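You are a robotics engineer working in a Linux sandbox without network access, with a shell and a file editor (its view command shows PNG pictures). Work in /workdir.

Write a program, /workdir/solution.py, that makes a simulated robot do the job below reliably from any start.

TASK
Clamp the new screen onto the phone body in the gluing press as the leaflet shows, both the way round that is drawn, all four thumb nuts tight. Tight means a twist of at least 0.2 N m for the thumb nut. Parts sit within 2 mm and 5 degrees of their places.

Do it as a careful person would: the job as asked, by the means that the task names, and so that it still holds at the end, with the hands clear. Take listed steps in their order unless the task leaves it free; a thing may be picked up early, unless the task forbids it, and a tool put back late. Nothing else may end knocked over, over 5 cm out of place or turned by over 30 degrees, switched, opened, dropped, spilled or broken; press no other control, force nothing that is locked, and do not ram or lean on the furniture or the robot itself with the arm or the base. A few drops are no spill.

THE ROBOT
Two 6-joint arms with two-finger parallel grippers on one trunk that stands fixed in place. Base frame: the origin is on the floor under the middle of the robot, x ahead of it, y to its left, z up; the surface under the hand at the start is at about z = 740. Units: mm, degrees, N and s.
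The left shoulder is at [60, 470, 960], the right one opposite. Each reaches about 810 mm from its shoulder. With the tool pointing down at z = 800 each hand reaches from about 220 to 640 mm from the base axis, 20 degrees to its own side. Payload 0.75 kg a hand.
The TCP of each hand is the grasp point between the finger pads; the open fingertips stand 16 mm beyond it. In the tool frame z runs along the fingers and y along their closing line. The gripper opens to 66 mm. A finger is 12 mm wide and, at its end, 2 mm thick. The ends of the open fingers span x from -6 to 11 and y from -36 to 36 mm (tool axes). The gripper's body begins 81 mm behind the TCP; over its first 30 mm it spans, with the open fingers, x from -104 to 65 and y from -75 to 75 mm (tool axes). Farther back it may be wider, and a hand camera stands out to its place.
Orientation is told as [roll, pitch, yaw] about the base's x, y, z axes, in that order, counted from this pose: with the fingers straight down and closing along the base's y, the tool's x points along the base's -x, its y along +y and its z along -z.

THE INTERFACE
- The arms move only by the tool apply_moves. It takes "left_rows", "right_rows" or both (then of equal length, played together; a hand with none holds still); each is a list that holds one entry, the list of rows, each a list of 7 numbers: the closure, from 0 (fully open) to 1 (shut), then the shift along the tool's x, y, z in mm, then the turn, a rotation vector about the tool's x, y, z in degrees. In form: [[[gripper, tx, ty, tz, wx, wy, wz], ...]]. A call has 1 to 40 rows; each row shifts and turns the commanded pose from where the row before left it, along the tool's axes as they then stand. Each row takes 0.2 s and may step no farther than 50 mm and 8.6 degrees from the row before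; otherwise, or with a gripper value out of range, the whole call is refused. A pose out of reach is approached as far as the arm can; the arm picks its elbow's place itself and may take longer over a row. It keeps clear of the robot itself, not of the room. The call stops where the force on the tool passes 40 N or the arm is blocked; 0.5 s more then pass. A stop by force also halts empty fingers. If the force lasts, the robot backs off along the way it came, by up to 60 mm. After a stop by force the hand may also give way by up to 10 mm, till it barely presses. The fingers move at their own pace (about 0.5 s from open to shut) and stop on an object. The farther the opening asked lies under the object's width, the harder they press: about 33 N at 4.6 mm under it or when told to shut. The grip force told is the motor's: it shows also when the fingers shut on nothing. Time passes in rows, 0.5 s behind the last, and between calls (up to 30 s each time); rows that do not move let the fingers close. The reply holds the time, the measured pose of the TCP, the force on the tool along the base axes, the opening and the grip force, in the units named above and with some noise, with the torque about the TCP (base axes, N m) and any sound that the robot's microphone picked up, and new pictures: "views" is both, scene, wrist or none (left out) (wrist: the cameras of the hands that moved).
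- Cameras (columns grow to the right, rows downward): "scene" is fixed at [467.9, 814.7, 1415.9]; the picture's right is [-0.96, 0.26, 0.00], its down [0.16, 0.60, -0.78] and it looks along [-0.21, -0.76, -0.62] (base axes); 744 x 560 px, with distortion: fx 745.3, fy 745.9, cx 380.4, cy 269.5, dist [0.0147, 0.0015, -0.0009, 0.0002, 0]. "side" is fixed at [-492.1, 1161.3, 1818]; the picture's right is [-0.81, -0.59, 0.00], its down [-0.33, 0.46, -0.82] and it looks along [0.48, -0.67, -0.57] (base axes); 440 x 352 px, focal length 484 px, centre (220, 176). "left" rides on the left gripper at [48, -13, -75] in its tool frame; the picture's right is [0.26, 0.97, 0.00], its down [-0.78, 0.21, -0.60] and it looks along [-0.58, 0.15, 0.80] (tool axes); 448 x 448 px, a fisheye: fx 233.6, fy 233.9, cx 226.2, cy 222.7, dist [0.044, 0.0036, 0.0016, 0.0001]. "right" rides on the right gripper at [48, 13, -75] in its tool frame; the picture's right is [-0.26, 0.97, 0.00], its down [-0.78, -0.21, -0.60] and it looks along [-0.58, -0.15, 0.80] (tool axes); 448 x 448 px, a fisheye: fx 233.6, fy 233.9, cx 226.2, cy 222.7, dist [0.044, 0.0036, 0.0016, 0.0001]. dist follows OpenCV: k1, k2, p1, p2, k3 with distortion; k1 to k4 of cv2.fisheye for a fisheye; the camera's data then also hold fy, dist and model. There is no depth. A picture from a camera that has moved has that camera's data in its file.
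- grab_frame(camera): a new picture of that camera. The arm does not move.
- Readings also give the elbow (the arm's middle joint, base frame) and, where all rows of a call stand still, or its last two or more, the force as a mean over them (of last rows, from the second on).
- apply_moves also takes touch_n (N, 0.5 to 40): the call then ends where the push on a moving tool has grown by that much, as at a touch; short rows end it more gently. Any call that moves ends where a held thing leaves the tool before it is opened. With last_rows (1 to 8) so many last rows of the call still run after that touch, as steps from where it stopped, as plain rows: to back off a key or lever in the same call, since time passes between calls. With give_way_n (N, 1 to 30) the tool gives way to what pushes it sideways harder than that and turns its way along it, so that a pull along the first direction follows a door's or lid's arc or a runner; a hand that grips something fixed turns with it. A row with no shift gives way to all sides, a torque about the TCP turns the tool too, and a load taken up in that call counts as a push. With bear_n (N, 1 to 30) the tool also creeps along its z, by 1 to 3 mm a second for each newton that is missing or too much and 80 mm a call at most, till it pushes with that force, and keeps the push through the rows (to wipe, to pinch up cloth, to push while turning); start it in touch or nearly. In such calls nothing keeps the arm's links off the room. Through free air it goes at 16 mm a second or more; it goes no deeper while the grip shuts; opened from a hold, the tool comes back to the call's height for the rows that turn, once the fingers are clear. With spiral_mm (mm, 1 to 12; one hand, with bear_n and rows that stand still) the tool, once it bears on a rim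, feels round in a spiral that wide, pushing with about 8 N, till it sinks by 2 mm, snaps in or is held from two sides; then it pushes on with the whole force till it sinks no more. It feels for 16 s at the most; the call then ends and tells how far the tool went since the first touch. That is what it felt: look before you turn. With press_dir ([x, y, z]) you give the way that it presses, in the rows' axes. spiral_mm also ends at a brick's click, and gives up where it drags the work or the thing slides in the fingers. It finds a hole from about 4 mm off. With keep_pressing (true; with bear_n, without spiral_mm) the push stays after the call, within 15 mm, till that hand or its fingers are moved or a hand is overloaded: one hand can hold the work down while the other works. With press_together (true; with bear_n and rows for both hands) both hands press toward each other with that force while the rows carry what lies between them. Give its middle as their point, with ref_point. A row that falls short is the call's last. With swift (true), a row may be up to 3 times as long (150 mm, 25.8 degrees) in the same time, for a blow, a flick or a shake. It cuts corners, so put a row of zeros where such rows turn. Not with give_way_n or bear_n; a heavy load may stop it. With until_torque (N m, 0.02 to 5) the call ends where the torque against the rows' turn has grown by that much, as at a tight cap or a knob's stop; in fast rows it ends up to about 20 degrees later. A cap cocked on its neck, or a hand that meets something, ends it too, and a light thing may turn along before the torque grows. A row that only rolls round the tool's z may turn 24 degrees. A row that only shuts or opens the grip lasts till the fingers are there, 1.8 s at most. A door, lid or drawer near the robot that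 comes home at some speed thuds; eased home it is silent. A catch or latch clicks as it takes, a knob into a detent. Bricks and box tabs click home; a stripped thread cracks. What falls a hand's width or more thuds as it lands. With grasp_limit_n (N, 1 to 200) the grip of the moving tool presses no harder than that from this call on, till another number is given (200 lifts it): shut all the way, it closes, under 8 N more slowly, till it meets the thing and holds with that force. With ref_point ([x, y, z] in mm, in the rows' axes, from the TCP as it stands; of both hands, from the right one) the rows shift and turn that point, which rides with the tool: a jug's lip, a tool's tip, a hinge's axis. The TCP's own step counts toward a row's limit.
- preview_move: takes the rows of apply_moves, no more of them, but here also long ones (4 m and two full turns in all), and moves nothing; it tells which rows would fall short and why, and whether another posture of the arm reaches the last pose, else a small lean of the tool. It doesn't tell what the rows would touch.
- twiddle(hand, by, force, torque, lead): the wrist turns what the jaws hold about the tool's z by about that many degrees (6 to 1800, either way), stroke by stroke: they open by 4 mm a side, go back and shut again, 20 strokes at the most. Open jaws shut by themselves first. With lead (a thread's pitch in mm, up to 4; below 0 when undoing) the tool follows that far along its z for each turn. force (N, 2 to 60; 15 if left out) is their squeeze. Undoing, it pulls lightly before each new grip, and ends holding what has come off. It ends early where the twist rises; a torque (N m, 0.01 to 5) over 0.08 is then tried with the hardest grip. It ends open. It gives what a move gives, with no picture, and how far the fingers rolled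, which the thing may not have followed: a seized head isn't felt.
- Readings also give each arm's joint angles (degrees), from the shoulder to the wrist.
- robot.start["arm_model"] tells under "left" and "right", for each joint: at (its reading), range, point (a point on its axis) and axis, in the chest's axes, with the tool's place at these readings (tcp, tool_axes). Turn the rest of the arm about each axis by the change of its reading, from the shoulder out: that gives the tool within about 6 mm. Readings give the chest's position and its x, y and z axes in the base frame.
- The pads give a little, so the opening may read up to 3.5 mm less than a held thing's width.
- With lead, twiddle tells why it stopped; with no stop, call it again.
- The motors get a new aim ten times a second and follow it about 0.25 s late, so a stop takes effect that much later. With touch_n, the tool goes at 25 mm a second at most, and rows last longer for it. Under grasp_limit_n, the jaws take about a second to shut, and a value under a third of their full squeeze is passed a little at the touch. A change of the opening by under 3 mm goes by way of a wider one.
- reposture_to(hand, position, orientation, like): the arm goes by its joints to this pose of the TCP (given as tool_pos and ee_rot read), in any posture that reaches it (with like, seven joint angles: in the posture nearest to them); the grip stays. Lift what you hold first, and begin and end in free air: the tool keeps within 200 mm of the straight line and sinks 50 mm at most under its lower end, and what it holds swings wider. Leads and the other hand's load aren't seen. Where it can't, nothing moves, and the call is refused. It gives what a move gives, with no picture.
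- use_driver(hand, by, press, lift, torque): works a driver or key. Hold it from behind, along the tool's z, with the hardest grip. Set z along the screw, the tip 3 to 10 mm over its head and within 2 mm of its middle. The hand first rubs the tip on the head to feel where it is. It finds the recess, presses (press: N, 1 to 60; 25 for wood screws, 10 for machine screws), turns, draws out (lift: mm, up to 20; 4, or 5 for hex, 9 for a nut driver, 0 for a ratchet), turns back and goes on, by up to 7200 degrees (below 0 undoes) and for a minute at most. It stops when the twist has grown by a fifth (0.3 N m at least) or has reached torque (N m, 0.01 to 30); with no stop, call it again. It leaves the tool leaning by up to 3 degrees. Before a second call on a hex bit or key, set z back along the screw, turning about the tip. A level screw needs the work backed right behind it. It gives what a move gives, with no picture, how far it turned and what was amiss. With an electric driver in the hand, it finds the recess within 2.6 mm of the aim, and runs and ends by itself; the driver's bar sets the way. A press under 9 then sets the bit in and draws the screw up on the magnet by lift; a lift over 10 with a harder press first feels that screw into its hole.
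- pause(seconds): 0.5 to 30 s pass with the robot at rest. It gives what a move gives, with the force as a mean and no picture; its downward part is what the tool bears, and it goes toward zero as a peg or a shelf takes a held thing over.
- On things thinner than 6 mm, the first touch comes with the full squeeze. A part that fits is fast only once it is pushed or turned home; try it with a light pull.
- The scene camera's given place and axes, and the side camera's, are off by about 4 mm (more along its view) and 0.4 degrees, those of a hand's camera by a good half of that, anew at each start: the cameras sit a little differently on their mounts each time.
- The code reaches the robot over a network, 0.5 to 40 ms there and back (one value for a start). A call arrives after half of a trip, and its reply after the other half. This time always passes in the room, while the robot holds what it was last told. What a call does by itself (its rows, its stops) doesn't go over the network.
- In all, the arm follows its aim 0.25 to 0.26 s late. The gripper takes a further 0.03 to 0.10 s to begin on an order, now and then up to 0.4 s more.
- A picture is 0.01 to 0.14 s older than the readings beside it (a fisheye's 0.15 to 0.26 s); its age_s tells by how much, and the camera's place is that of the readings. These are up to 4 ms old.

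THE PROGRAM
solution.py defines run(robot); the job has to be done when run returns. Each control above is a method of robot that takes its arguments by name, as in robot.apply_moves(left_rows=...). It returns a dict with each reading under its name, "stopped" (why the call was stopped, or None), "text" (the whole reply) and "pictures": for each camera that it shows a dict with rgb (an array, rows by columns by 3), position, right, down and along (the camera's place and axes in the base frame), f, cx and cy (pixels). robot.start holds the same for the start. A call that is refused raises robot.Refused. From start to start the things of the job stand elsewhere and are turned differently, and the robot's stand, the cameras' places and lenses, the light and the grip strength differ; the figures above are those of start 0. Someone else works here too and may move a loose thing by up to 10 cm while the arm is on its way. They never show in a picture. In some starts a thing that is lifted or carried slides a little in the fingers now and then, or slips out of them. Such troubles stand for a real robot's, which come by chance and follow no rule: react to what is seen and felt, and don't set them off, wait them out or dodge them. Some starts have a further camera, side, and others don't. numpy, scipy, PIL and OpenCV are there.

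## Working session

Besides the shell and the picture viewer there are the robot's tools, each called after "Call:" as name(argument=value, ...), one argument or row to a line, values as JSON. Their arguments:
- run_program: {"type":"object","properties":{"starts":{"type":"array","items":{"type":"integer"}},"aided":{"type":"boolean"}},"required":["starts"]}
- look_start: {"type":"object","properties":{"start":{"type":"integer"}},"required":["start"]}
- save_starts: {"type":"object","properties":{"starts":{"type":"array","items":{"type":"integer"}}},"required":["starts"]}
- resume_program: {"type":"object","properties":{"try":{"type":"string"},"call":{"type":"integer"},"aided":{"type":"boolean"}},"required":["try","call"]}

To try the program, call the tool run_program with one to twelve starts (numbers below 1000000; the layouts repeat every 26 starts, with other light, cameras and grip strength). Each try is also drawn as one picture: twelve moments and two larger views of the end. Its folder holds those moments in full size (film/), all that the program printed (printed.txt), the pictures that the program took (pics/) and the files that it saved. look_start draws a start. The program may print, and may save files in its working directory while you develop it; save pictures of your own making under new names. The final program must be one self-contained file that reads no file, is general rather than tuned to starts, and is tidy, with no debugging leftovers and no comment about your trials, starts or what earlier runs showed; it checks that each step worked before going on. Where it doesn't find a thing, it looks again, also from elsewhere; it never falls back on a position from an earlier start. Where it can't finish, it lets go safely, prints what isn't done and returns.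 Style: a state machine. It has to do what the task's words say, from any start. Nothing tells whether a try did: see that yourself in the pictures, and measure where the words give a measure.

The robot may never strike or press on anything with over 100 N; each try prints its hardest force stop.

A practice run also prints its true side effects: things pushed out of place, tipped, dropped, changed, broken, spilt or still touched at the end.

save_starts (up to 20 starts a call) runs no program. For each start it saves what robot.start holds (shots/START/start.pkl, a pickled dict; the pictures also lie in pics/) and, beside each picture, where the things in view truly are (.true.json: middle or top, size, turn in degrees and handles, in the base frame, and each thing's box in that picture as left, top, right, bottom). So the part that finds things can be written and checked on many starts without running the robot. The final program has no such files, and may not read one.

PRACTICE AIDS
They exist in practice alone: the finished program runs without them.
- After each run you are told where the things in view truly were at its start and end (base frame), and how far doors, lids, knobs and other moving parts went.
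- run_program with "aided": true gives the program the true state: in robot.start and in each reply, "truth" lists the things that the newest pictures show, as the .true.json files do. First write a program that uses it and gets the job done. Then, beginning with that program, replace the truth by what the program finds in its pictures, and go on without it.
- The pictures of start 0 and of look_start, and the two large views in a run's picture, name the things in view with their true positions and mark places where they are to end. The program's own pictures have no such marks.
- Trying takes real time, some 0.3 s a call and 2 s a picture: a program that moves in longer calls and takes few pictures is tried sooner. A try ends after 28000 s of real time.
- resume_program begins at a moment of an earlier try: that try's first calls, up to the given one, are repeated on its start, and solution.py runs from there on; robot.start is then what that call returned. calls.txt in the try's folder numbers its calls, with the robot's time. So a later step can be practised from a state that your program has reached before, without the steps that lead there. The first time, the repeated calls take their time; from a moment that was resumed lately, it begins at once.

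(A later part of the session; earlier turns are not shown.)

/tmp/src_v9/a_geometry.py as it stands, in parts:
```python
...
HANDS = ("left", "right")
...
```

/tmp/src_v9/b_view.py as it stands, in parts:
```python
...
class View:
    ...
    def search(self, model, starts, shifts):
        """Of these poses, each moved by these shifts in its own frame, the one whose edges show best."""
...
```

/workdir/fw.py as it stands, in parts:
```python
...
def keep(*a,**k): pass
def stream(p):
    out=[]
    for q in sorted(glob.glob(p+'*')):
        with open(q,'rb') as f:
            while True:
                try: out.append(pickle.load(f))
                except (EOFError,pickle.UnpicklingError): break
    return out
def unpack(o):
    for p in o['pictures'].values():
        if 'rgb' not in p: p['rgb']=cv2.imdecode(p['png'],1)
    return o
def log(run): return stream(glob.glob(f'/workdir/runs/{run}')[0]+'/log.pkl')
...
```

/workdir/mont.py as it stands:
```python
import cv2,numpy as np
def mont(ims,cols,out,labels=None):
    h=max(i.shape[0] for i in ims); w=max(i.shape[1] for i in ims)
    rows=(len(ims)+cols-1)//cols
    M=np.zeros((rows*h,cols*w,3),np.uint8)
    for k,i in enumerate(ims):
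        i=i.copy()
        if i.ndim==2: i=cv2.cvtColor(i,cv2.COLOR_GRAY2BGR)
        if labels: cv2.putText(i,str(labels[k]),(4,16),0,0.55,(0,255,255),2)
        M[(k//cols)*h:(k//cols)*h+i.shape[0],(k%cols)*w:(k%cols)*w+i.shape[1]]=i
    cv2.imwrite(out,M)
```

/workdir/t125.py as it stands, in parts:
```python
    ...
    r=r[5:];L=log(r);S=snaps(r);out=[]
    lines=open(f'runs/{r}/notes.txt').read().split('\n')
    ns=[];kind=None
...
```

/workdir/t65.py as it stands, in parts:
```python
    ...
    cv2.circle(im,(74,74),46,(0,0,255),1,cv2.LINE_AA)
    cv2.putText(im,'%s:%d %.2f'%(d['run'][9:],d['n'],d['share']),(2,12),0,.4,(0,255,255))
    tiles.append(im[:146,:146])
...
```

Call:
run_program(
  starts=[1,3,5,8,10,15,18,22],
  aided=true,
)

```text
start 1: the program ran to its end; ended at 909 s after 426 calls; force stops 0; side effects: none; picture: runs/027_start1/film.png
truly, at the start (base frame, mm): press base middle [492.0, 5.0, 767.0], turned -92.0 degrees; corner block middle [473.0, -303.0, 748.0], turned -109.0 degrees; nylon washer middle [331.0, -212.0, 755.0], turned -90.0 degrees; corner block middle [546.0, -289.0, 748.0], turned -149.0 degrees; nylon washer middle [397.0, -212.0, 755.0], turned -90.0 degrees; corner block middle [394.0, -253.0, 753.0], turned -108.0 degrees; nylon washer middle [463.0, -212.0, 755.0], turned -90.0 degrees; corner block middle [640.0, -278.0, 748.0], turned 129.0 degrees; nylon washer middle [529.0, -212.0, 755.0], turned -90.0 degrees; silicone pad middle [357.0, 284.0, 755.0], turned 0.0 degrees; silicone pad middle [511.0, 284.0, 755.0], turned 0.0 degrees; phone body middle [511.0, 194.0, 757.0], turned 180.0 degrees; new screen middle [357.0, 194.0, 754.0], turned 180.0 degrees; pressure plate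 middle [330.0, 0.0, 756.0], turned -85.0 degrees; thumb nut middle [306.0, -304.0, 747.0], turned -117.0 degrees; thumb nut middle [318.0, -256.0, 752.0], turned -178.0 degrees
truly, at the end (base frame, mm): 
373 805s TROUBLE the fingers missed the thumb nut
Not done: 4 x corner block
Not done: 1 x silicone pad
Not done: 1 x phone body
Not done: 1 x screen
Not done: 1 x silicone pad
Not done: 1 x pressure plate
Not done: 4 x washer
Not done: 4 x thumb nut
cpu 93 s

start 3: the program ran to its end; ended at 1093 s after 408 calls; force stops 0; side effects: none; picture: runs/027_start3/film.png
truly, at the start (base frame, mm): press base middle [465.0, 22.0, 767.0], turned -87.0 degrees; corner block middle [286.0, -277.0, 753.0], turned 137.0 degrees; nylon washer middle [281.0, -212.0, 755.0], turned -90.0 degrees; corner block middle [441.0, -303.0, 748.0], turned -27.0 degrees; nylon washer middle [347.0, -212.0, 755.0], turned -90.0 degrees; corner block middle [359.0, -300.0, 748.0], turned 57.0 degrees; nylon washer middle [413.0, -212.0, 755.0], turned -90.0 degrees; corner block middle [426.0, -128.0, 753.0], turned -29.0 degrees; nylon washer middle [479.0, -212.0, 755.0], turned -90.0 degrees; silicone pad middle [308.0, 275.0, 755.0], turned 0.0 degrees; silicone pad middle [462.0, 275.0, 755.0], turned 0.0 degrees; phone body middle [462.0, 185.0, 757.0], turned -180.0 degrees; new screen middle [308.0, 185.0, 754.0], turned -180.0 degrees; pressure plate middle [267.0, 12.0, 756.0], turned -88.0 degrees; thumb nut middle [617.0, -313.0, 747.0], turned -114.0 degrees; thumb nut middle [552.0, -288.0, 747.0], turned 148.0 degrees
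truly, at the end (base frame, mm): press base middle [465.0, 22.0, 767.0], turned -87.0 degrees; corner block middle [289.0, -277.0, 753.0], turned 135.0 degrees; nylon washer middle [285.0, -212.0, 755.0], turned -89.0 degrees; corner block middle [441.0, -303.0, 748.0], turned -27.0 degrees; nylon washer middle [351.0, -211.0, 755.0], turned -89.0 degrees; corner block middle [359.0, -300.0, 748.0], turned 57.0 degrees; nylon washer middle [417.0, -210.0, 755.0], turned -89.0 degrees; corner block middle [429.0, -126.0, 753.0], turned -28.0 degrees; nylon washer middle [483.0, -209.0, 755.0], turned -89.0 degrees; silicone pad middle [308.0, 275.0, 755.0], turned 0.0 degrees; silicone pad middle [462.0, 275.0, 755.0], turned 0.0 degrees; phone body middle [462.0, 185.0, 757.0], turned 180.0 degrees; new screen middle [308.0, 185.0, 754.0], turned 180.0 degrees; pressure plate middle [266.0, 14.0, 756.0], turned -88.0 degrees; thumb nut middle [258.0, 66.0, 760.0], turned 151.0 degrees; thumb nut middle [364.0, 46.0, 747.0], turned -86.0 degrees
Not done: 4 x corner block
Not done: 1 x silicone pad
Not done: 1 x phone body
Not done: 1 x screen
Not done: 1 x silicone pad
Not done: 1 x pressure plate
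Not done: 4 x washer
Not done: 4 x thumb nut
cpu 115 s

start 5: the program ran to its end; ended at 831 s after 423 calls; force stops 1, the hardest at 47 N; side effects: none; picture: runs/027_start5/film.png
truly, at the start (base frame, mm): press base middle [523.0, 61.0, 767.0], turned -88.0 degrees; corner block middle [367.0, -205.0, 753.0], turned -93.0 degrees; nylon washer middle [331.0, -162.0, 755.0], turned -90.0 degrees; corner block middle [383.0, -93.0, 753.0], turned 20.0 degrees; nylon washer middle [397.0, -162.0, 755.0], turned -90.0 degrees; corner block middle [618.0, -222.0, 748.0], turned -100.0 degrees; nylon washer middle [463.0, -162.0, 755.0], turned -90.0 degrees; corner block middle [530.0, -99.0, 753.0], turned 180.0 degrees; nylon washer middle [529.0, -162.0, 755.0], turned -90.0 degrees; silicone pad middle [341.0, 315.0, 755.0], turned 3.0 degrees; silicone pad middle [495.0, 323.0, 755.0], turned 3.0 degrees; phone body middle [500.0, 233.0, 757.0], turned -177.0 degrees; new screen middle [346.0, 225.0, 754.0], turned -177.0 degrees; pressure plate middle [372.0, 61.0, 756.0], turned -99.0 degrees; thumb nut middle [303.0, -233.0, 747.0], turned -168.0 degrees; thumb nut middle [669.0, -214.0, 747.0], turned 42.0 degrees
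truly, at the end (base frame, mm): press base middle [523.0, 61.0, 767.0], turned -88.0 degrees; corner block middle [370.0, -204.0, 753.0], turned -93.0 degrees; nylon washer middle [334.0, -161.0, 755.0], turned -90.0 degrees; corner block middle [386.0, -93.0, 753.0], turned 20.0 degrees; nylon washer middle [400.0, -161.0, 755.0], turned -90.0 degrees; corner block middle [618.0, -222.0, 748.0], turned -100.0 degrees; nylon washer middle [466.0, -161.0, 755.0], turned -90.0 degrees; corner block middle [533.0, -97.0, 753.0], turned 180.0 degrees; nylon washer middle [532.0, -160.0, 755.0], turned -90.0 degrees; silicone pad middle [341.0, 315.0, 755.0], turned 3.0 degrees; silicone pad middle [495.0, 323.0, 755.0], turned 3.0 degrees; phone body middle [500.0, 233.0, 757.0], turned -177.0 degrees; new screen middle [346.0, 225.0, 754.0], turned -177.0 degrees; pressure plate middle [371.0, 60.0, 756.0], turned -99.0 degrees; thumb nut middle [395.0, -326.0, 757.0], turned 106.0 degrees; thumb nut middle [286.0, -176.0, 747.0], turned -162.0 degrees
365 735s TROUBLE the right arm was stopped: stopped in row 3 (right hand): the force on the tool passed its limit at 47 N (the readings are from after the stop); the commanded pose is now the measured one
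Not done: 4 x corner block
Not done: 1 x silicone pad
Not done: 1 x phone body
Not done: 1 x screen
Not done: 1 x silicone pad
Not done: 1 x pressure plate
Not done: 4 x washer
Not done: 4 x thumb nut
cpu 94 s

start 8: the program ran to its end; ended at 821 s after 411 calls; force stops 0; side effects: none; picture: runs/027_start8/film.png
truly, at the start (base frame, mm): press base middle [438.0, 117.0, 767.0], turned 92.0 degrees; corner block middle [367.0, -162.0, 753.0], turned -70.0 degrees; nylon washer middle [285.0, -101.0, 755.0], turned -93.0 degrees; corner block middle [619.0, -144.0, 748.0], turned 142.0 degrees; nylon washer middle [351.0, -104.0, 755.0], turned -93.0 degrees; corner block middle [391.0, -64.0, 753.0], turned -167.0 degrees; nylon washer middle [416.0, -107.0, 755.0], turned -93.0 degrees; corner block middle [496.0, -35.0, 753.0], turned -33.0 degrees; nylon washer middle [482.0, -110.0, 755.0], turned -93.0 degrees; silicone pad middle [296.0, 376.0, 755.0], turned -1.0 degrees; silicone pad middle [450.0, 373.0, 755.0], turned -1.0 degrees; phone body middle [449.0, 283.0, 757.0], turned 179.0 degrees; new screen middle [295.0, 286.0, 754.0], turned 179.0 degrees; pressure plate middle [303.0, 120.0, 756.0], turned -90.0 degrees; thumb nut middle [264.0, -204.0, 747.0], turned 13.0 degrees; thumb nut middle [437.0, -69.0, 752.0], turned -180.0 degrees
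truly, at the end (base frame, mm): press base middle [438.0, 117.0, 767.0], turned 92.0 degrees; corner block middle [365.0, -162.0, 753.0], turned -69.0 degrees; nylon washer middle [282.0, -102.0, 755.0], turned -92.0 degrees; corner block middle [619.0, -144.0, 748.0], turned 142.0 degrees; nylon washer middle [348.0, -104.0, 755.0], turned -92.0 degrees; corner block middle [294.0, -61.0, 753.0], turned -161.0 degrees; nylon washer middle [414.0, -107.0, 755.0], turned -92.0 degrees; corner block middle [493.0, -34.0, 753.0], turned -33.0 degrees; nylon washer middle [480.0, -109.0, 755.0], turned -92.0 degrees; silicone pad middle [296.0, 376.0, 755.0], turned -1.0 degrees; silicone pad middle [450.0, 373.0, 755.0], turned -1.0 degrees; phone body middle [449.0, 283.0, 757.0], turned 179.0 degrees; new screen middle [295.0, 286.0, 754.0], turned 179.0 degrees; pressure plate middle [303.0, 120.0, 756.0], turned -90.0 degrees; thumb nut middle [306.0, 193.0, 755.0], turned -39.0 degrees; thumb nut middle [318.0, -47.0, 757.0], turned -16.0 degrees
Not done: 4 x corner block
Not done: 1 x silicone pad
Not done: 1 x phone body
Not done: 1 x screen
Not done: 1 x silicone pad
Not done: 1 x pressure plate
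Not done: 4 x washer
Not done: 4 x thumb nut
cpu 127 s

start 10: the program ran to its end; ended at 939 s after 430 calls; force stops 0; side effects: none; picture: runs/027_start10/film.png
truly, at the start (base frame, mm): press base middle [505.0, 15.0, 767.0], turned -90.0 degrees; corner block middle [406.0, -299.0, 748.0], turned 174.0 degrees; nylon washer middle [331.0, -212.0, 755.0], turned -90.0 degrees; corner block middle [298.0, -302.0, 748.0], turned -115.0 degrees; nylon washer middle [397.0, -212.0, 755.0], turned -90.0 degrees; corner block middle [661.0, -240.0, 748.0], turned 141.0 degrees; nylon washer middle [463.0, -212.0, 755.0], turned -90.0 degrees; corner block middle [502.0, -122.0, 753.0], turned 99.0 degrees; nylon washer middle [529.0, -212.0, 755.0], turned -90.0 degrees; silicone pad middle [354.0, 283.0, 755.0], turned -4.0 degrees; silicone pad middle [507.0, 273.0, 755.0], turned -4.0 degrees; phone body middle [501.0, 183.0, 757.0], turned 176.0 degrees; new screen middle [348.0, 194.0, 754.0], turned 176.0 degrees; pressure plate middle [336.0, 10.0, 756.0], turned -95.0 degrees; thumb nut middle [356.0, -289.0, 747.0], turned -93.0 degrees; thumb nut middle [721.0, -242.0, 747.0], turned -172.0 degrees
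truly, at the end (base frame, mm): press base middle [505.0, 15.0, 767.0], turned -90.0 degrees; corner block middle [406.0, -299.0, 748.0], turned 174.0 degrees; nylon washer middle [331.0, -213.0, 755.0], turned -90.0 degrees; corner block middle [298.0, -302.0, 748.0], turned -115.0 degrees; nylon washer middle [397.0, -213.0, 755.0], turned -90.0 degrees; corner block middle [661.0, -240.0, 748.0], turned 141.0 degrees; nylon washer middle [463.0, -212.0, 755.0], turned -90.0 degrees; corner block middle [502.0, -121.0, 753.0], turned 98.0 degrees; nylon washer middle [529.0, -212.0, 755.0], turned -90.0 degrees; silicone pad middle [354.0, 283.0, 755.0], turned -4.0 degrees; silicone pad middle [507.0, 273.0, 755.0], turned -4.0 degrees; phone body middle [501.0, 183.0, 757.0], turned 176.0 degrees; new screen middle [348.0, 194.0, 754.0], turned 176.0 degrees; pressure plate middle [335.0, 10.0, 756.0], turned -95.0 degrees; thumb nut middle [387.0, -98.0, 747.0], turned 158.0 degrees; thumb nut middle [332.0, -63.0, 755.0], turned 105.0 degrees
Not done: 4 x corner block
Not done: 1 x silicone pad
Not done: 1 x phone body
Not done: 1 x screen
Not done: 1 x silicone pad
Not done: 1 x pressure plate
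Not done: 4 x washer
Not done: 4 x thumb nut
cpu 126 s

start 15: the program ran to its end; ended at 891 s after 404 calls; force stops 0; side effects: none; picture: runs/027_start15/film.png
truly, at the start (base frame, mm): press base middle [500.0, -23.0, 767.0], turned -88.0 degrees; corner block middle [372.0, -195.0, 753.0], turned -18.0 degrees; nylon washer middle [331.0, -262.0, 755.0], turned -90.0 degrees; corner block middle [384.0, -301.0, 753.0], turned -97.0 degrees; nylon washer middle [397.0, -262.0, 755.0], turned -90.0 degrees; corner block middle [449.0, -213.0, 753.0], turned 56.0 degrees; nylon washer middle [463.0, -262.0, 755.0], turned -90.0 degrees; corner block middle [542.0, -177.0, 753.0], turned -102.0 degrees; nylon washer middle [529.0, -262.0, 755.0], turned -90.0 degrees; silicone pad middle [366.0, 234.0, 755.0], turned -1.0 degrees; silicone pad middle [520.0, 233.0, 755.0], turned -1.0 degrees; phone body middle [519.0, 143.0, 757.0], turned 179.0 degrees; new screen middle [365.0, 144.0, 754.0], turned 179.0 degrees; pressure plate middle [342.0, -38.0, 756.0], turned -92.0 degrees; thumb nut middle [646.0, -326.0, 747.0], turned -1.0 degrees; thumb nut middle [305.0, -203.0, 752.0], turned 169.0 degrees
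truly, at the end (base frame, mm): press base middle [500.0, -23.0, 767.0], turned -88.0 degrees; corner block middle [372.0, -195.0, 753.0], turned -18.0 degrees; nylon washer middle [331.0, -262.0, 755.0], turned -90.0 degrees; corner block middle [384.0, -301.0, 753.0], turned -97.0 degrees; nylon washer middle [397.0, -262.0, 755.0], turned -90.0 degrees; corner block middle [450.0, -213.0, 753.0], turned 57.0 degrees; nylon washer middle [463.0, -262.0, 755.0], turned -90.0 degrees; corner block middle [542.0, -177.0, 753.0], turned -102.0 degrees; nylon washer middle [529.0, -262.0, 755.0], turned -90.0 degrees; silicone pad middle [366.0, 234.0, 755.0], turned -1.0 degrees; silicone pad middle [520.0, 233.0, 755.0], turned -1.0 degrees; phone body middle [519.0, 143.0, 757.0], turned 179.0 degrees; new screen middle [365.0, 144.0, 754.0], turned 179.0 degrees; pressure plate middle [340.0, -36.0, 756.0], turned -93.0 degrees; thumb nut middle [370.0, 353.0, 752.0], turned 119.0 degrees; thumb nut middle [335.0, -109.0, 755.0], turned -117.0 degrees
318 703s TROUBLE the thumb nut is not where it was
Not done: 4 x corner block
Not done: 1 x silicone pad
Not done: 1 x phone body
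Not done: 1 x screen
Not done: 1 x silicone pad
Not done: 1 x pressure plate
Not done: 4 x washer
Not done: 4 x thumb nut
cpu 107 s

start 18: the program ran to its end; ended at 1045 s after 432 calls; force stops 0; side effects: none; picture: runs/027_start18/film.png
truly, at the start (base frame, mm): press base middle [488.0, 20.0, 767.0], turned -88.0 degrees; corner block middle [312.0, -169.0, 753.0], turned 58.0 degrees; nylon washer middle [331.0, -212.0, 755.0], turned -90.0 degrees; corner block middle [396.0, -152.0, 753.0], turned 0.0 degrees; nylon washer middle [397.0, -212.0, 755.0], turned -90.0 degrees; corner block middle [453.0, -132.0, 753.0], turned -136.0 degrees; nylon washer middle [463.0, -212.0, 755.0], turned -90.0 degrees; corner block middle [530.0, -149.0, 753.0], turned 180.0 degrees; nylon washer middle [529.0, -212.0, 755.0], turned -90.0 degrees; silicone pad middle [342.0, 275.0, 755.0], turned 3.0 degrees; silicone pad middle [496.0, 283.0, 755.0], turned 3.0 degrees; phone body middle [501.0, 193.0, 757.0], turned -177.0 degrees; new screen middle [347.0, 185.0, 754.0], turned -177.0 degrees; pressure plate middle [344.0, 22.0, 756.0], turned -99.0 degrees; thumb nut middle [379.0, -257.0, 752.0], turned 90.0 degrees; thumb nut middle [469.0, -265.0, 752.0], turned 70.0 degrees
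truly, at the end (base frame, mm): press base middle [488.0, 20.0, 767.0], turned -88.0 degrees; corner block middle [319.0, -160.0, 753.0], turned 58.0 degrees; nylon washer middle [337.0, -203.0, 755.0], turned -91.0 degrees; corner block middle [401.0, -144.0, 753.0], turned 0.0 degrees; nylon washer middle [403.0, -203.0, 755.0], turned -90.0 degrees; corner block middle [459.0, -124.0, 753.0], turned -136.0 degrees; nylon washer middle [469.0, -204.0, 755.0], turned -90.0 degrees; corner block middle [536.0, -141.0, 753.0], turned -180.0 degrees; nylon washer middle [535.0, -204.0, 755.0], turned -89.0 degrees; silicone pad middle [342.0, 275.0, 755.0], turned 3.0 degrees; silicone pad middle [496.0, 283.0, 755.0], turned 3.0 degrees; phone body middle [501.0, 193.0, 757.0], turned -177.0 degrees; new screen middle [347.0, 185.0, 754.0], turned -177.0 degrees; pressure plate middle [344.0, 22.0, 756.0], turned -98.0 degrees; thumb nut middle [360.0, 106.0, 760.0], turned -174.0 degrees; thumb nut middle [455.0, -297.0, 747.0], turned 53.0 degrees
184 499s TROUBLE the thumb nut is not where it was
208 570s TROUBLE the thumb nut is not where it was
390 994s TROUBLE the thumb nut is not where it was
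394 1000s TROUBLE the thumb nut is not where it was
Not done: 4 x corner block
Not done: 1 x silicone pad
Not done: 1 x phone body
Not done: 1 x screen
Not done: 1 x silicone pad
Not done: 1 x pressure plate
Not done: 4 x washer
Not done: 4 x thumb nut
cpu 187 s

start 22: the program ran to its end; ended at 836 s after 402 calls; force stops 0; side effects: none; picture: runs/027_start22/film.png
truly, at the start (base frame, mm): press base middle [453.0, 64.0, 767.0], turned -76.0 degrees; corner block middle [280.0, -258.0, 748.0], turned -74.0 degrees; nylon washer middle [281.0, -162.0, 755.0], turned -90.0 degrees; corner block middle [638.0, -206.0, 748.0], turned -16.0 degrees; nylon washer middle [347.0, -162.0, 755.0], turned -90.0 degrees; corner block middle [441.0, -96.0, 753.0], turned 64.0 degrees; nylon washer middle [413.0, -162.0, 755.0], turned -90.0 degrees; corner block middle [565.0, -205.0, 748.0], turned 125.0 degrees; nylon washer middle [479.0, -162.0, 755.0], turned -90.0 degrees; silicone pad middle [284.0, 324.0, 755.0], turned 3.0 degrees; silicone pad middle [438.0, 332.0, 755.0], turned 3.0 degrees; phone body middle [443.0, 242.0, 757.0], turned -177.0 degrees; new screen middle [289.0, 234.0, 754.0], turned -177.0 degrees; pressure plate middle [296.0, 51.0, 756.0], turned -88.0 degrees; thumb nut middle [262.0, -109.0, 752.0], turned 39.0 degrees; thumb nut middle [454.0, -248.0, 747.0], turned 20.0 degrees
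truly, at the end (base frame, mm): press base middle [453.0, 64.0, 767.0], turned -76.0 degrees; corner block middle [280.0, -258.0, 748.0], turned -74.0 degrees; nylon washer middle [281.0, -160.0, 755.0], turned -90.0 degrees; corner block middle [638.0, -206.0, 748.0], turned -16.0 degrees; nylon washer middle [347.0, -159.0, 755.0], turned -91.0 degrees; corner block middle [441.0, -94.0, 753.0], turned 63.0 degrees; nylon washer middle [412.0, -161.0, 755.0], turned -91.0 degrees; corner block middle [565.0, -205.0, 748.0], turned 125.0 degrees; nylon washer middle [479.0, -161.0, 755.0], turned -91.0 degrees; silicone pad middle [284.0, 324.0, 755.0], turned 3.0 degrees; silicone pad middle [438.0, 332.0, 755.0], turned 3.0 degrees; phone body middle [443.0, 242.0, 757.0], turned -177.0 degrees; new screen middle [289.0, 234.0, 754.0], turned -177.0 degrees; pressure plate middle [295.0, 50.0, 756.0], turned -87.0 degrees; thumb nut middle [443.0, -206.0, 757.0], turned 107.0 degrees; thumb nut middle [374.0, -59.0, 747.0], turned -79.0 degrees
318 681s TROUBLE the thumb nut is not where it was
Not done: 4 x corner block
Not done: 1 x silicone pad
Not done: 1 x phone body
Not done: 1 x screen
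Not done: 1 x silicone pad
Not done: 1 x pressure plate
Not done: 4 x washer
Not done: 4 x thumb nut
cpu 92 s
```

```bash
cd /workdir; cat > t126.py <<'EOF'
import glob,re
for f in sorted(glob.glob('runs/027_*/notes.txt')):
    out=''
    for l in open(f):
        w=l.split()
        if 'EXP drop' in l: out+='\n  %s drop h%s t%s:'%(w[0],w[5],w[7])
        elif 'EXP no' in l: out+=' nodrop'
        elif 'EXP grasped' in l: out+=' G%s'%w[5]
        elif 'found off' in l: out+=' [%s]'%w[0]
        elif w[2]=='plan': out+=' p%s%s'%('L' if ' left ' in l else 'R',re.search(r'cost ([\d]+)',l).group(1))
        elif w[2]=='STATE' and w[3] in('seek','survey','inspect','recover','lay_down'): out+=' '+w[3][:4].upper()
        elif w[2]=='TROUBLE': out+=' !'+w[0]
    print(f.split('/')[1],out)
EOF
python t126.py
```

```text
027_start1  SURV pR12 [12] pR13 G0
  22 drop h0 t82: SEEK pR13 [27] pR13 G0
  36 drop h25 t75: SEEK pL16 [41] pL17 G90
  51 drop h55 t89: SEEK pR31 [58] pL19 [60] pL18 G90
  71 drop h0 t90: SEEK pR12 [77] pR13 G0
  88 drop h90 t81: SEEK pR13 [92] pR13 G6
  102 drop h0 t82: SEEK pR20 [107] pR17 G89
  116 drop h25 t88: SEEK pR34 [120] pR34 G92 LAY_ pL32 [155] pR35 SEEK pL34 [160] pL35 G176 LAY_ pR30 [186] pL72 [188] pL66 G92 LAY_ pR32 [207] pL17 [209] pL17 G89
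  219 drop h55 t105: SEEK pR3 [225] pR34 G171 LAY_ pL17 [246] pL13 G0
  260 drop h0 t88: SEEK pR13 [267] pL17 [269] pR19 [271] pL19 [273] pR19 [275] pL20 [277] pR21 [279] pL19 [281] pR19 [283] pR19 G90
  292 drop h90 t88: SEEK pL17 [297] pL17 G90 nodrop LAY_ pL15 [323] pL15 G0 nodrop LAY_ pL13 [346] pL13 G0
  355 drop h0 t84: SEEK pL13 SEEK pL13 SEEK pL13 SEEK pL13 [366] pL13 !373 RECO pL13 [376] pL35 G90 LAY_ pL13 SEEK pR18 [399] pR19 G91 LAY_
027_start10  SURV pR13 SEEK pR13 [14] pR11 G15
  24 drop h0 t82: SEEK pR13 [29] pR13 G0
  39 drop h25 t82: SEEK pL15 [44] pL15 G0
  53 drop h55 t83: SEEK pR32 [58] pR33 G172 LAY_ pL30 [78] pL17 G90
  88 drop h0 t89: SEEK pL18 [94] pL17 G90
  105 drop h90 t89: SEEK pR13 [111] pL15 [113] pR13 [115] pR13 G0
  128 drop h0 t84: SEEK pR20 [133] pR16 G88
  145 drop h25 t84: SEEK pR3 [150] pR3 G41
  160 drop h55 t58: SEEK pR29 [164] pR29 G90 LAY_ pL13 [183] pL13 G0
  196 drop h0 t78: SEEK pR14 [201] pL16 [203] pL17 G90
  222 drop h90 t89: SEEK pR31 SEEK pR32 SEEK pR14 [232] pR14 G0
  242 drop h0 t85: SEEK pR16 SEEK pR18 SEEK pR19 [251] pR18 G87
  270 drop h25 t89: SEEK pR29 [275] pR29 G92 LAY_ pR13 [292] pR13 G0
  303 drop h55 t81: SEEK pR17 [307] pR16 G88
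  317 drop h0 t82: SEEK pL13 [322] pL13 G0
  333 drop h90 t83: SEEK pL32 [340] pL1000 INSP pL1000 SURV pR7 [352] pR20 G94
  364 drop h0 t88: SEEK pR15 [369] pR15 G0
  379 drop h25 t83: SEEK pR20 [383] pR19 G90
  395 drop h55 t88: SEEK pL20 [400] pR20 [402] pR20 G91 LAY_
027_start15  SURV pR12 [12] pR14 G0
  22 drop h0 t84: SEEK pR12 [27] pL14 [29] pL14 G0
  39 drop h25 t84: SEEK pL33 SEEK pL33 SEEK pL33 [47] pL33 G178 LAY_ pL30 [70] pL31 G92 LAY_ pL13 [87] pL14 G0
  97 drop h55 t83: SEEK pL33 SEEK pL33 [103] pL33 G178 LAY_ pL32 [118] pR31 [120] pL30 [122] pR32 [124] pR31 G89 LAY_ pL13 [142] pL13 G0
  155 drop h0 t84: SEEK pL18 [160] pL15 G88
  169 drop h90 t83: SEEK pL17 [173] pL19 G91
  185 drop h0 t89: SEEK pR12 [191] pR12 G0
  200 drop h25 t82: SEEK pR17 [204] pR17 G90
  213 drop h55 t89: SEEK pR16 [217] pR17 G90
  228 drop h0 t89: SEEK pR13 [233] pR13 G0
  246 drop h90 t83: SEEK pR13 [251] pR13 G0 nodrop LAY_ pR13 [268] pL13 [270] pL13 G0
  279 drop h0 t84: SEEK pR17 [284] pR17 G91
  296 drop h25 t87: SEEK pR33 SEEK pR17 [302] pR15 G88
  313 drop h55 t83: SEEK pR9 [317] pR12 !318 RECO pR12 [321] pR9 G20
  331 drop h0 t83: SEEK pR12 [336] pR12 G0
  345 drop h90 t81: SEEK pL18 [350] pL16 G88
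  361 drop h0 t83: SEEK pL18 [366] pL16 G88
  377 drop h25 t83: SEEK pL30 [382] pL30 G95 LAY_ pR13 SEEK
027_start18  SURV pR13 [12] pR13 G0
  22 drop h0 t82: SEEK pR14 [26] pR14 G0
  36 drop h25 t83: SEEK pR18 SEEK pR19 SEEK pR20 SEEK pR21 SEEK pR32 SEEK pR13 SEEK pR13 SEEK pR13 SEEK pR13 [56] pR13 G0
  65 drop h55 t82: SEEK pR13 [71] pR9 G26
  81 drop h0 t82: SEEK pR13 [85] pR13 G0
  93 drop h90 t77: SEEK pR29 [98] pR13 G0
  111 drop h0 t83: SEEK pR33 [116] pR32 G178 LAY_ pL30 [144] pL17 G90 nodrop LAY_ pR13 SEEK pR13 SEEK pR13 [168] pR13 G0
  178 drop h25 t84: SEEK pR18 [183] pR18 !184 RECO pR20 [187] pR20 G90
  197 drop h55 t89: SEEK pR22 SEEK pR10 [207] pR13 !208 RECO pR13 [211] pR3 G37
  223 drop h0 t58: SEEK pR29 [228] pR29 G90 LAY_ pL12 [264] pL12 G0
  275 drop h90 t83: SEEK pL18 [281] pL17 G90 nodrop LAY_ pR13 [300] pR13 G0
  310 drop h0 t85: SEEK pR17 [315] pR18 G93
  325 drop h25 t89: SEEK pR16 [330] pR17 G91
  340 drop h55 t88: SEEK pR32 SEEK pR17 [347] pR17 G91
  360 drop h0 t88: SEEK pR18 [365] pR16 G89
  380 drop h90 t82: SEEK pR33 SEEK pR36 [386] pL1000 INSP pR37 pR37 [388] pR37 !390 RECO pR40 [393] pR41 !394 RECO pR42 [397] pR40 G178 LAY_
027_start22  SURV pL12 [13] pL13 G0
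  23 drop h0 t83: SEEK pL17 [28] pL17 G90
  38 drop h25 t89: SEEK pR13 [43] pR13 G0
  51 drop h55 t82: SEEK pR13 [55] pR13 G0
  65 drop h0 t84: SEEK pR13 SEEK pR13 [72] pR13 G0
  87 drop h90 t85: SEEK pR13 [92] pR14 G0
  104 drop h0 t83: SEEK pR17 [109] pR17 G91
  120 drop h25 t88: SEEK pR17 [125] pR17 G90
  135 drop h55 t88: SEEK pR17 [139] pR17 G90
  152 drop h0 t89: SEEK pR17 [157] pR17 G91
  168 drop h90 t88: SEEK pR32 SEEK pR31 [175] pL16 [177] pL17 G90
  187 drop h0 t90: SEEK pL16 [192] pL16 G89
  203 drop h25 t89: SEEK pL17 [207] pL17 G90
  217 drop h55 t89: SEEK pL17 [221] pL17 G90 nodrop LAY_ pL12 [241] pL12 G0
  251 drop h0 t84: SEEK pR17 [256] pR17 G88
  266 drop h90 t89: SEEK pR30 [270] pR34 G177 LAY_ pL32 [292] pL30 G88 LAY_ pR13 SEEK pR32 [316] pR32 !318 RECO pR33 [321] pR13 G0
  351 drop h0 t83: SEEK pR13 [355] pR13 G0
  364 drop h25 t84: SEEK pR20 [368] pR30 G89 LAY_ pL12 [388] pL12 G0
  397 drop h55 t82: SEEK
027_start3  SURV pR13 [12] pR13 G0
  25 drop h0 t83: SEEK pR13 [30] pR13 G0
  40 drop h25 t83: SEEK pR13 [44] pL13 [46] pL13 G0
  55 drop h55 t82: SEEK pL13 [62] pL13 G0
  78 drop h0 t83: SEEK pL30 [82] pL30 G95 LAY_ pL12 SEEK pL13 [102] pL13 G0
  111 drop h90 t84: SEEK pR34 [117] pL10 [119] pL13 G0
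  130 drop h0 t85: SEEK pR20 SEEK pR13 [141] pR13 G0
  151 drop h25 t81: SEEK pR18 [156] pL17 [158] pR18 [160] pR16 G88
  170 drop h55 t90: SEEK pL13 [175] pL13 G0
  187 drop h0 t84: SEEK pR33 [193] pL35 [195] pR33 [197] pL35 [199] pR36 [201] pL37 [203] pR35 [205] pL36 [207] pR37 [209] pL38 [211] pR37 [213] pL39 [215] pR39 [217] pL40 [219] pR39 [221] pL37 [223] pL40 G177 LAY_ pL1000 pL13 [242] pL13 G0
  253 drop h90 t81: SEEK pL34 [257] pR39 [259] pL36 [261] pR41 [263] pL38 [265] pR41 [267] pL40 [269] pR42 [271] pL41 [273] pL42 G177 LAY_ pL1000 pR17 [296] pR17 G92
  305 drop h0 t86: SEEK pR17 [309] pL19 [311] pR17 [313] pL18 [315] pR17 [317] pR17 G89
  330 drop h25 t89: SEEK pL18 [335] pL17 G89
  346 drop h55 t88: SEEK pL17 [350] pL18 G91
  361 drop h0 t90: SEEK pL17 [366] pL15 G88
  375 drop h90 t83: SEEK pL1000 INSP pL1000 SURV pR12 [390] pR10 G14
  403 drop h0 t84: SEEK
027_start5  SURV pR13 [12] pR26 G10
  23 drop h0 t73: SEEK pR13 [28] pR13 G0
  36 drop h25 t82: SEEK pR13 [41] pR13 G0
  51 drop h55 t82: SEEK pR13 [55] pR14 G0
  65 drop h0 t84: SEEK pR18 [70] pR20 G91
  89 drop h90 t87: SEEK pR32 [93] pR32 G178 LAY_ pL30 [115] pL17 G90 nodrop LAY_ pL13 [133] pL13 G0
  142 drop h0 t83: SEEK pR5 [147] pR5 G44
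  157 drop h25 t58: SEEK pR32 [161] pR33 G178 LAY_ pL30 [182] pL30 G93 LAY_ pL13 [201] pL13 G0
  221 drop h55 t82: SEEK pR13 [227] pR13 G0
  237 drop h0 t82: SEEK pR17 [241] pR17 G89
  251 drop h90 t89: SEEK pR17 [256] pR16 G89
  270 drop h0 t89: SEEK pR18 [275] pR18 G92
  284 drop h25 t87: SEEK pR30 [289] pR30 G90 LAY_ pL13 [310] pL13 G0 nodrop LAY_ pL13 [332] pL13 G0
  347 drop h55 t81: SEEK pR33 SEEK pR13 [355] pR13 G0 !365 RECO LAY_ pR13 [407] pR13 G0 LAY_
027_start8  SURV pL13 [13] pL14 G0 nodrop LAY_ pL12 [32] pL12 G0 nodrop LAY_ pL12 [49] pL12 G0
  60 drop h0 t84: SEEK pR13 [66] pR13 G0
  75 drop h25 t83: SEEK pR6 [79] pR6 G46
  88 drop h55 t66: SEEK pR13 SEEK pR13 [94] pR13 G0
  122 drop h0 t82: SEEK pR17 SEEK pR18 [128] pR19 G90
  137 drop h90 t89: SEEK pL14 [142] pL16 G90
  152 drop h0 t91: SEEK pL14 [160] pL14 G0
  176 drop h25 t80: SEEK pL15 [181] pL17 G90
  193 drop h55 t89: SEEK pL21 [197] pL19 G89 nodrop LAY_ pL12 [214] pL12 G0
  224 drop h0 t83: SEEK pL20 [229] pL19 G90
  244 drop h90 t88: SEEK pL28 [252] pL28 G88 LAY_ pL12 [280] pL12 G0
  291 drop h0 t83: SEEK pR13 SEEK pR13 SEEK pL17 [304] pL17 G90
  317 drop h25 t88: SEEK pR33 SEEK pL34 SEEK pL13 [328] pL13 G0
  342 drop h55 t84: SEEK pL10 [346] pL10 G22
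  360 drop h0 t84: SEEK pR13 [366] pR13 G0
  375 drop h90 t84: SEEK pR17 SEEK pR19 SEEK pR21 SEEK pR23 SEEK pR25 SEEK pR29 [391] pR19 G90 LAY_
```

```bash
cd /workdir; cat > t127.py <<'EOF'
exec(open('fw.py').read())
import re
ims={'0':[],'90':[],'180':[],'tip':[]};data=[]
for r in sorted(glob.glob('runs/027_*')):
    r=r[5:];L=log(r);K=stream(f'runs/{r}/keep.pkl')
    last=None
    for l in open(f'runs/{r}/notes.txt'):
        w=l.split()
        if 'found off' in l: last=int(w[0])
        if 'EXP grasped' in l and last:
            t=int(w[5]);o=unpack(L[last]);s=[k for k in o['pictures'] if k in HANDS][0]
            d=[d for tag,k,d in K if k==last and tag=='trace' and d['what']=='find']
            d=max(d,key=lambda d:d['share'])
            c=((d['marks'][0].min(0)+d['marks'][0].max(0))/2).astype(int)
            im=cv2.copyMakeBorder(o['pictures'][s]['rgb'][:,:,::-1].copy(),40,40,40,40,0)[c[1]+5:c[1]+75,c[0]+5:c[0]+75]
            im=cv2.resize((255*(im/255.)**.8).astype(np.uint8),(140,140),interpolation=cv2.INTER_CUBIC)
            cv2.putText(im,'%s:%d %.2f'%(r[9:],last,d['share']),(2,134),0,.45,(255,0,0),1,cv2.LINE_AA)
            ims['0' if t<8 else 'tip' if t<60 else '90' if t<135 else '180'].append(im)
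    if r.endswith('t1'): print([t for t in L[41]['truth'] if 'nut' in str(t)][:1])
def sheet(l,c=10):
    l=l+[l[0]*0]*(-len(l)%c);return np.vstack([np.hstack(l[i:i+c]) for i in range(0,len(l),c)])
cv2.imwrite('v/s.png',np.vstack([sheet(ims['0']),sheet(ims['180']),sheet(ims['tip'])]));cv2.imwrite('v/s2.png',sheet(ims['90']))
print({k:len(v) for k,v in ims.items()})
EOF
python t127.py
```

```text
[{'name': 'thumb nut', 'centre': [306.0, -304.0, 747.0], 'size': [27.0, 27.0, 14.0], 'yaw': -117.0, 'tilt': 0, 'foot_top_z': [740.0, 754.0]}]
{'0': 70, '90': 74, '180': 12, 'tip': 10}
```

View /workdir/v/s.png

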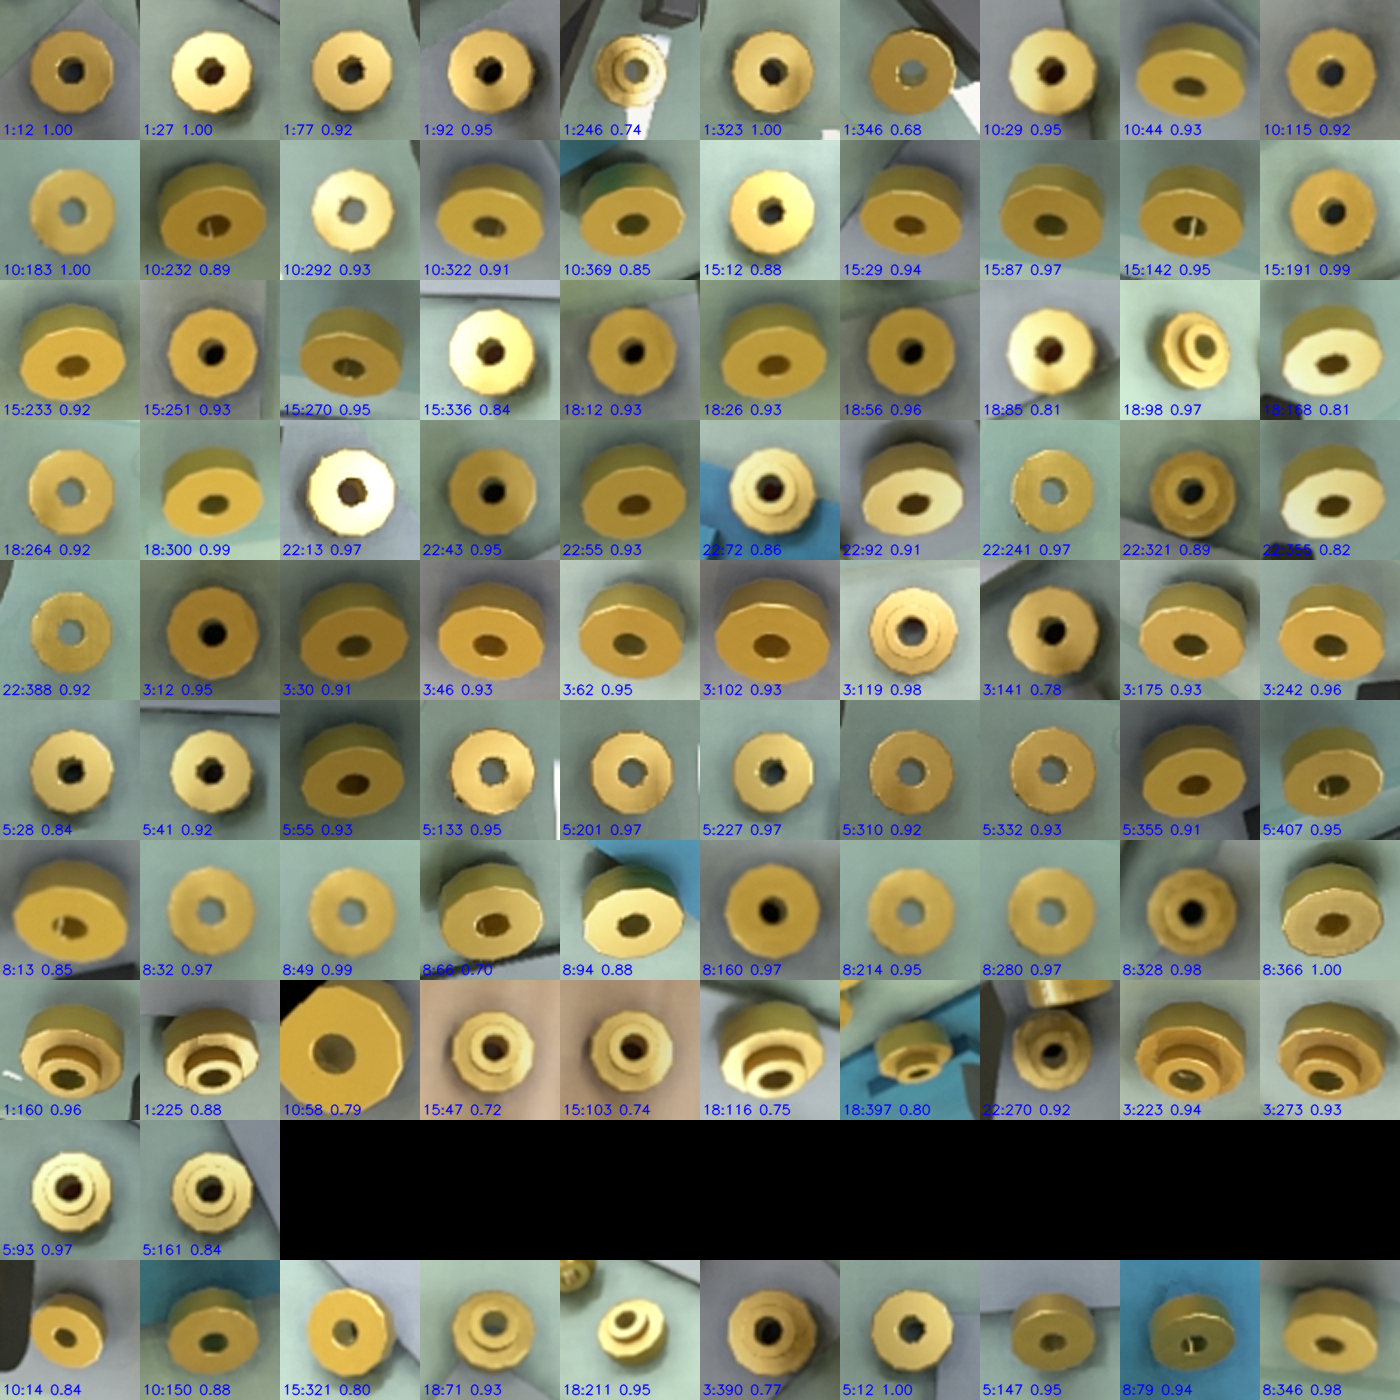

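```bash
cd /workdir; cat src/b_view.py | sed -n 1,206p
```

```text
# ---------------------------------------------------------------- pictures

def ring(radius, z, n=24, centre=(0, 0)):
    a = (np.arange(n) + 0.5) * 2 * np.pi / n
    return np.c_[centre[0] + radius * np.cos(a), centre[1] + radius * np.sin(a), np.full(n, float(z))]


# One finger as convex pieces in the tool's frame, y counted from its gripping face.
FINGER_PIECES = (
    np.array([(-2, 0, 16.3), (7, 0, 16.8), (7.5, 2.4, 16.8), (-2, 2.2, 16.3), (9.2, 4.7, 12), (15.7, 18.1, -20),
              (17, 22, -36), (17, 5, -36), (-27, 6.6, -55), (-27, 26, -55)]),
    np.array([(x, y, z) for x, z, _ in ring(10, 0, 10, (17.5, -45)) for y in (4.5, 28)]),
    np.array([(x, y, z) for x, z in ((-24, -54), (20, -50), (20, -74), (-24, -74)) for y in (5.5, 27)]),
)


def fingers(opening):
    return [(piece + (0, opening / 2, 0)) * (1, s, 1) for piece in FINGER_PIECES for s in (1, -1)]


def grown(image, by):
    """An image with its high values spread by so many pixels, or its low ones if by is negative."""
    disc = cv2.getStructuringElement(cv2.MORPH_ELLIPSE, (2 * abs(by) + 1,) * 2)
    return (cv2.dilate if by > 0 else cv2.erode)(image, disc)


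def lattice(reach, gap, heights=(0,)):
    steps = np.arange(-(reach // gap), reach // gap + 1) * gap
    return np.array(list(itertools.product(steps, steps, heights)))


@functools.lru_cache(4)
def fisheye_rays(shape, fx, fy, cx, cy, d):
    """The direction that each pixel looks in."""
    x, y = np.meshgrid((np.arange(shape[1]) - cx) / fx, (np.arange(shape[0]) - cy) / fy)
    t = r = np.hypot(x, y) + 1e-9
    for _ in range(6):
        s = t * t
        t = r / (1 + s * (d[0] + s * (d[1] + s * (d[2] + s * d[3]))))
    return np.dstack([x / r * np.sin(t), y / r * np.sin(t), np.cos(t)])


def colours(rgb):
    """Lightness, green against red and green against blue; shadows leave the last two alone."""
    r, g, b = cv2.split(rgb)
    return cv2.merge([(r + 2 * g + b - 24) / 10.2, 100 * np.log(g / r), 100 * np.log(g / b)])


@dataclass
class Edges:
    """Points on a thing's edges, the way to the outside there, and the step in colour that way."""
    point: np.ndarray
    along: np.ndarray
    outward: np.ndarray
    step: np.ndarray

    @staticmethod
    def of(point, along, outward, step):
        return Edges(*(np.broadcast_to(np.asarray(v, float), (len(point), 3)) for v in (point, along, outward, step)))

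    @staticmethod
    def join(parts):
        return Edges(*(np.concatenate(column) for column in zip(*(vars(p).values() for p in parts))))

    def __getitem__(self, keep):
        return Edges(*(v[keep] for v in vars(self).values()))

    def moved(self, T, step=None):
        return Edges.of(carry(T, self.point), self.along @ T[:3, :3].T, self.outward @ T[:3, :3].T,
                        self.step if step is None else step)


@dataclass
class Fit:
    """A thing's pose in a camera's frame, how well it is known, and how well the edges agree."""
    X: np.ndarray
    info: np.ndarray
    share: float
    count: int


class View:
    """One picture of a hand's fisheye camera."""

    def __init__(self, side, reply):
        self.side = side
        self.lens = reply["pictures"][side]
        self.read = read_pose(side, reply)
        self.opening = reply[side + "_opening"]
        self.either_way = False
        self.rgb = cv2.GaussianBlur(self.lens["rgb"].astype(np.float32), (0, 0), 0.6) + 6
        self.colour = colours(self.rgb)
        self.free = np.zeros(self.colour.shape[:2], np.uint8)
        cv2.circle(self.free, (int(self.lens["cx"]), int(self.lens["cy"])), 256, 1, -1)
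        self.free[:2] = self.free[:, :2] = self.free[:, -2:] = self.free[405:] = 0
        self.slopes = [cv2.GaussianBlur(cv2.Sobel(self.colour, cv2.CV_32F, *d) / 8, (0, 0), 1.2) for d in ((1, 0), (0, 1))]

    def project(self, q):
        c, d = self.lens, self.lens["dist"]
        r = np.hypot(q[..., 0], q[..., 1]) + 1e-9
        t = np.arctan2(r, q[..., 2])
        s = t * t
        k = t * (1 + s * (d[0] + s * (d[1] + s * (d[2] + s * d[3])))) / r
        return np.stack([c["f"] * q[..., 0] * k + c["cx"], c["fy"] * q[..., 1] * k + c["cy"]], -1)

    def rays(self):
        c = self.lens
        return fisheye_rays(self.free.shape, c["f"], c["fy"], c["cx"], c["cy"], tuple(c["dist"]))

    @staticmethod
    def sample(image, uv, mode=cv2.INTER_LINEAR):
        shape = uv.shape[:-1]
        grid = uv.reshape(-1, shape[-1], 2).astype(np.float32)
        return cv2.remap(image, grid, None, mode).reshape(shape + image.shape[2:])

    def outline(self, X, pieces):
        """The pixels that these convex pieces cover."""
        mask = np.zeros_like(self.free)
        for piece in pieces:
            q = carry(X, piece)
            q = np.vstack([q] + [(w * q[:, None] + (1 - w) * q).reshape(-1, 3) for w in (0.25, 0.5)][:2 * (len(q) < 30)])
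            q = q[q[:, 2] > 0.25 * np.linalg.norm(q, axis=1)]
            if len(q) > 2:
                hull = cv2.convexHull(np.round(self.project(q) * 16).astype(np.int32))
                cv2.fillConvexPoly(mask, hull, 1, shift=4)
        return mask

    def without(self, X, pieces, margin=2):
        """This view with what the pieces cover left out."""
        view = copy.copy(self)
        view.free = self.free & (1 - grown(self.outline(X, pieces), margin))
        return view

    def normals(self, X, edges):
        """Where the edges' points fall in the picture, and the way to the outside there."""
        q, R = carry(X, edges.point), X[:3, :3]
        uv = self.project(q)
        t = unit(self.project(q + 0.05 * edges.along @ R.T) - uv)
        n = np.c_[-t[:, 1], t[:, 0]]
        out = self.project(q + 0.05 * edges.outward @ R.T) - uv
        return uv, n * np.where((out * n).sum(1) < 0, -1, 1)[:, None]

    def power(self, slope, step):
        """How well a slope in colour agrees with the step that is looked for."""
        return np.linalg.norm(slope * step, axis=-1) if self.either_way else (slope * step).sum(-1)

    def find_edges(self, uv, n, edges, reach):
        """The likeliest step in colour within reach of each point, across its edge."""
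        k = np.arange(-reach - 1.5, reach + 1.51, 0.5)
        t = np.c_[n[:, 1], -n[:, 0]]
        grid = (uv[:, None, None] + n[:, None, None] * k[:, None]
                + t[:, None, None] * np.array([-1.0, 0.0, 1.0])[:, None, None])
        rgb = self.sample(self.rgb, grid, cv2.INTER_CUBIC).mean(1)
        tint = 100 * rgb / np.maximum(rgb.mean(1, keepdims=True), 6)
        colour = np.dstack([rgb @ (1, 2, 1) / 10.2, tint @ (-1, 1, 0), tint @ (0, 1, -1)])
        free = self.sample(self.free, grid[:, 1], cv2.INTER_NEAREST) > 0
        power = self.power((colour[:, 4:] - colour[:, :-4]) / 2, edges.step[:, None])
        before, here, after, k = power[:, :-2], power[:, 1:-1], power[:, 2:], k[3:-3]
        peak = (here >= after) & (here > before) & (here > 1) & free[:, 4:-2] & free[:, 2:-4]
        merit = peak * np.sqrt(np.abs(here)) * np.exp(-0.5 * (k / (0.8 * reach)) ** 2)
        best = np.arange(len(uv)), merit.argmax(1)
        curve = np.minimum(before[best] - 2 * here[best] + after[best], -1e-6)
        offset = k[best[1]] + 0.25 * (before[best] - after[best]) / curve
        return uv + n * offset[:, None], merit[best] > 0

    def search(self, model, starts, shifts):
        """Of these poses, each moved by these shifts in its own frame, the one whose edges show best."""
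        best = -np.inf, starts[0]
        for X in starts:
            edges = model(inv(X)[:3, 3])
            edges = edges[::max(1, len(edges.point) // 80)]
            n = self.normals(X, edges)[1]
            uv = self.project(carry(X, edges.point + shifts[:, None]))
            power = self.power(self.sample(self.slopes[0], uv) * n[:, :1] + self.sample(self.slopes[1], uv) * n[:, 1:], edges.step)
            score = np.where(self.sample(self.free, uv, cv2.INTER_NEAREST), np.clip(power, -0.5, 2), 0.4).mean(1)
            if score.max() > best[0]:
                best = score.max(), X @ pose(p=shifts[score.argmax()])
        return best[1]

    def fit(self, model, X0, cov, start=None, reaches=(6, 4, 3, 2, 2)):
        """Move a thing from start till its edges lie on the picture's, held back by the belief X0, cov."""
        X = X0 if start is None else start
        prior = np.linalg.inv(cov)
        for reach in reaches:
            edges = model(inv(X)[:3, 3])
            if len(edges.point):
                edges = edges[self.sample(self.free, self.project(carry(X, edges.point)), cv2.INTER_NEAREST) > 0]
            if len(edges.point) < 8:
                return Fit(X0, np.zeros((6, 6)), 0.0, 0)
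            uv, n = self.normals(X, edges)
            target, found = self.find_edges(uv, n, edges, reach)
            for width in (0.5, 0.3, 0.25):
                q = carry(X, edges.point)
                uv = self.project(q)
                slope = np.stack([((self.project(q + 0.01 * X[:3, j]) - uv) * n).sum(1) * 100 for j in range(3)], 1)
                J = np.c_[slope, np.cross(edges.point, slope)]
                miss = ((target - uv) * n).sum(1)
                weight = found / (1 + (miss / (reach * width)) ** 2) ** 2
                info = (J.T * weight) @ J
                X = X @ motion(np.linalg.solve(info + prior, J.T @ (weight * miss) - prior @ motion_of(inv(X0) @ X)))
        agree = found & (np.abs(miss) < 0.8)
        fit = Fit(X, info, agree.mean(), int(agree.sum()))
        self.debug = fit.debug = (uv, agree, miss, edges, n, target, found)  # DEV
        return fit
```

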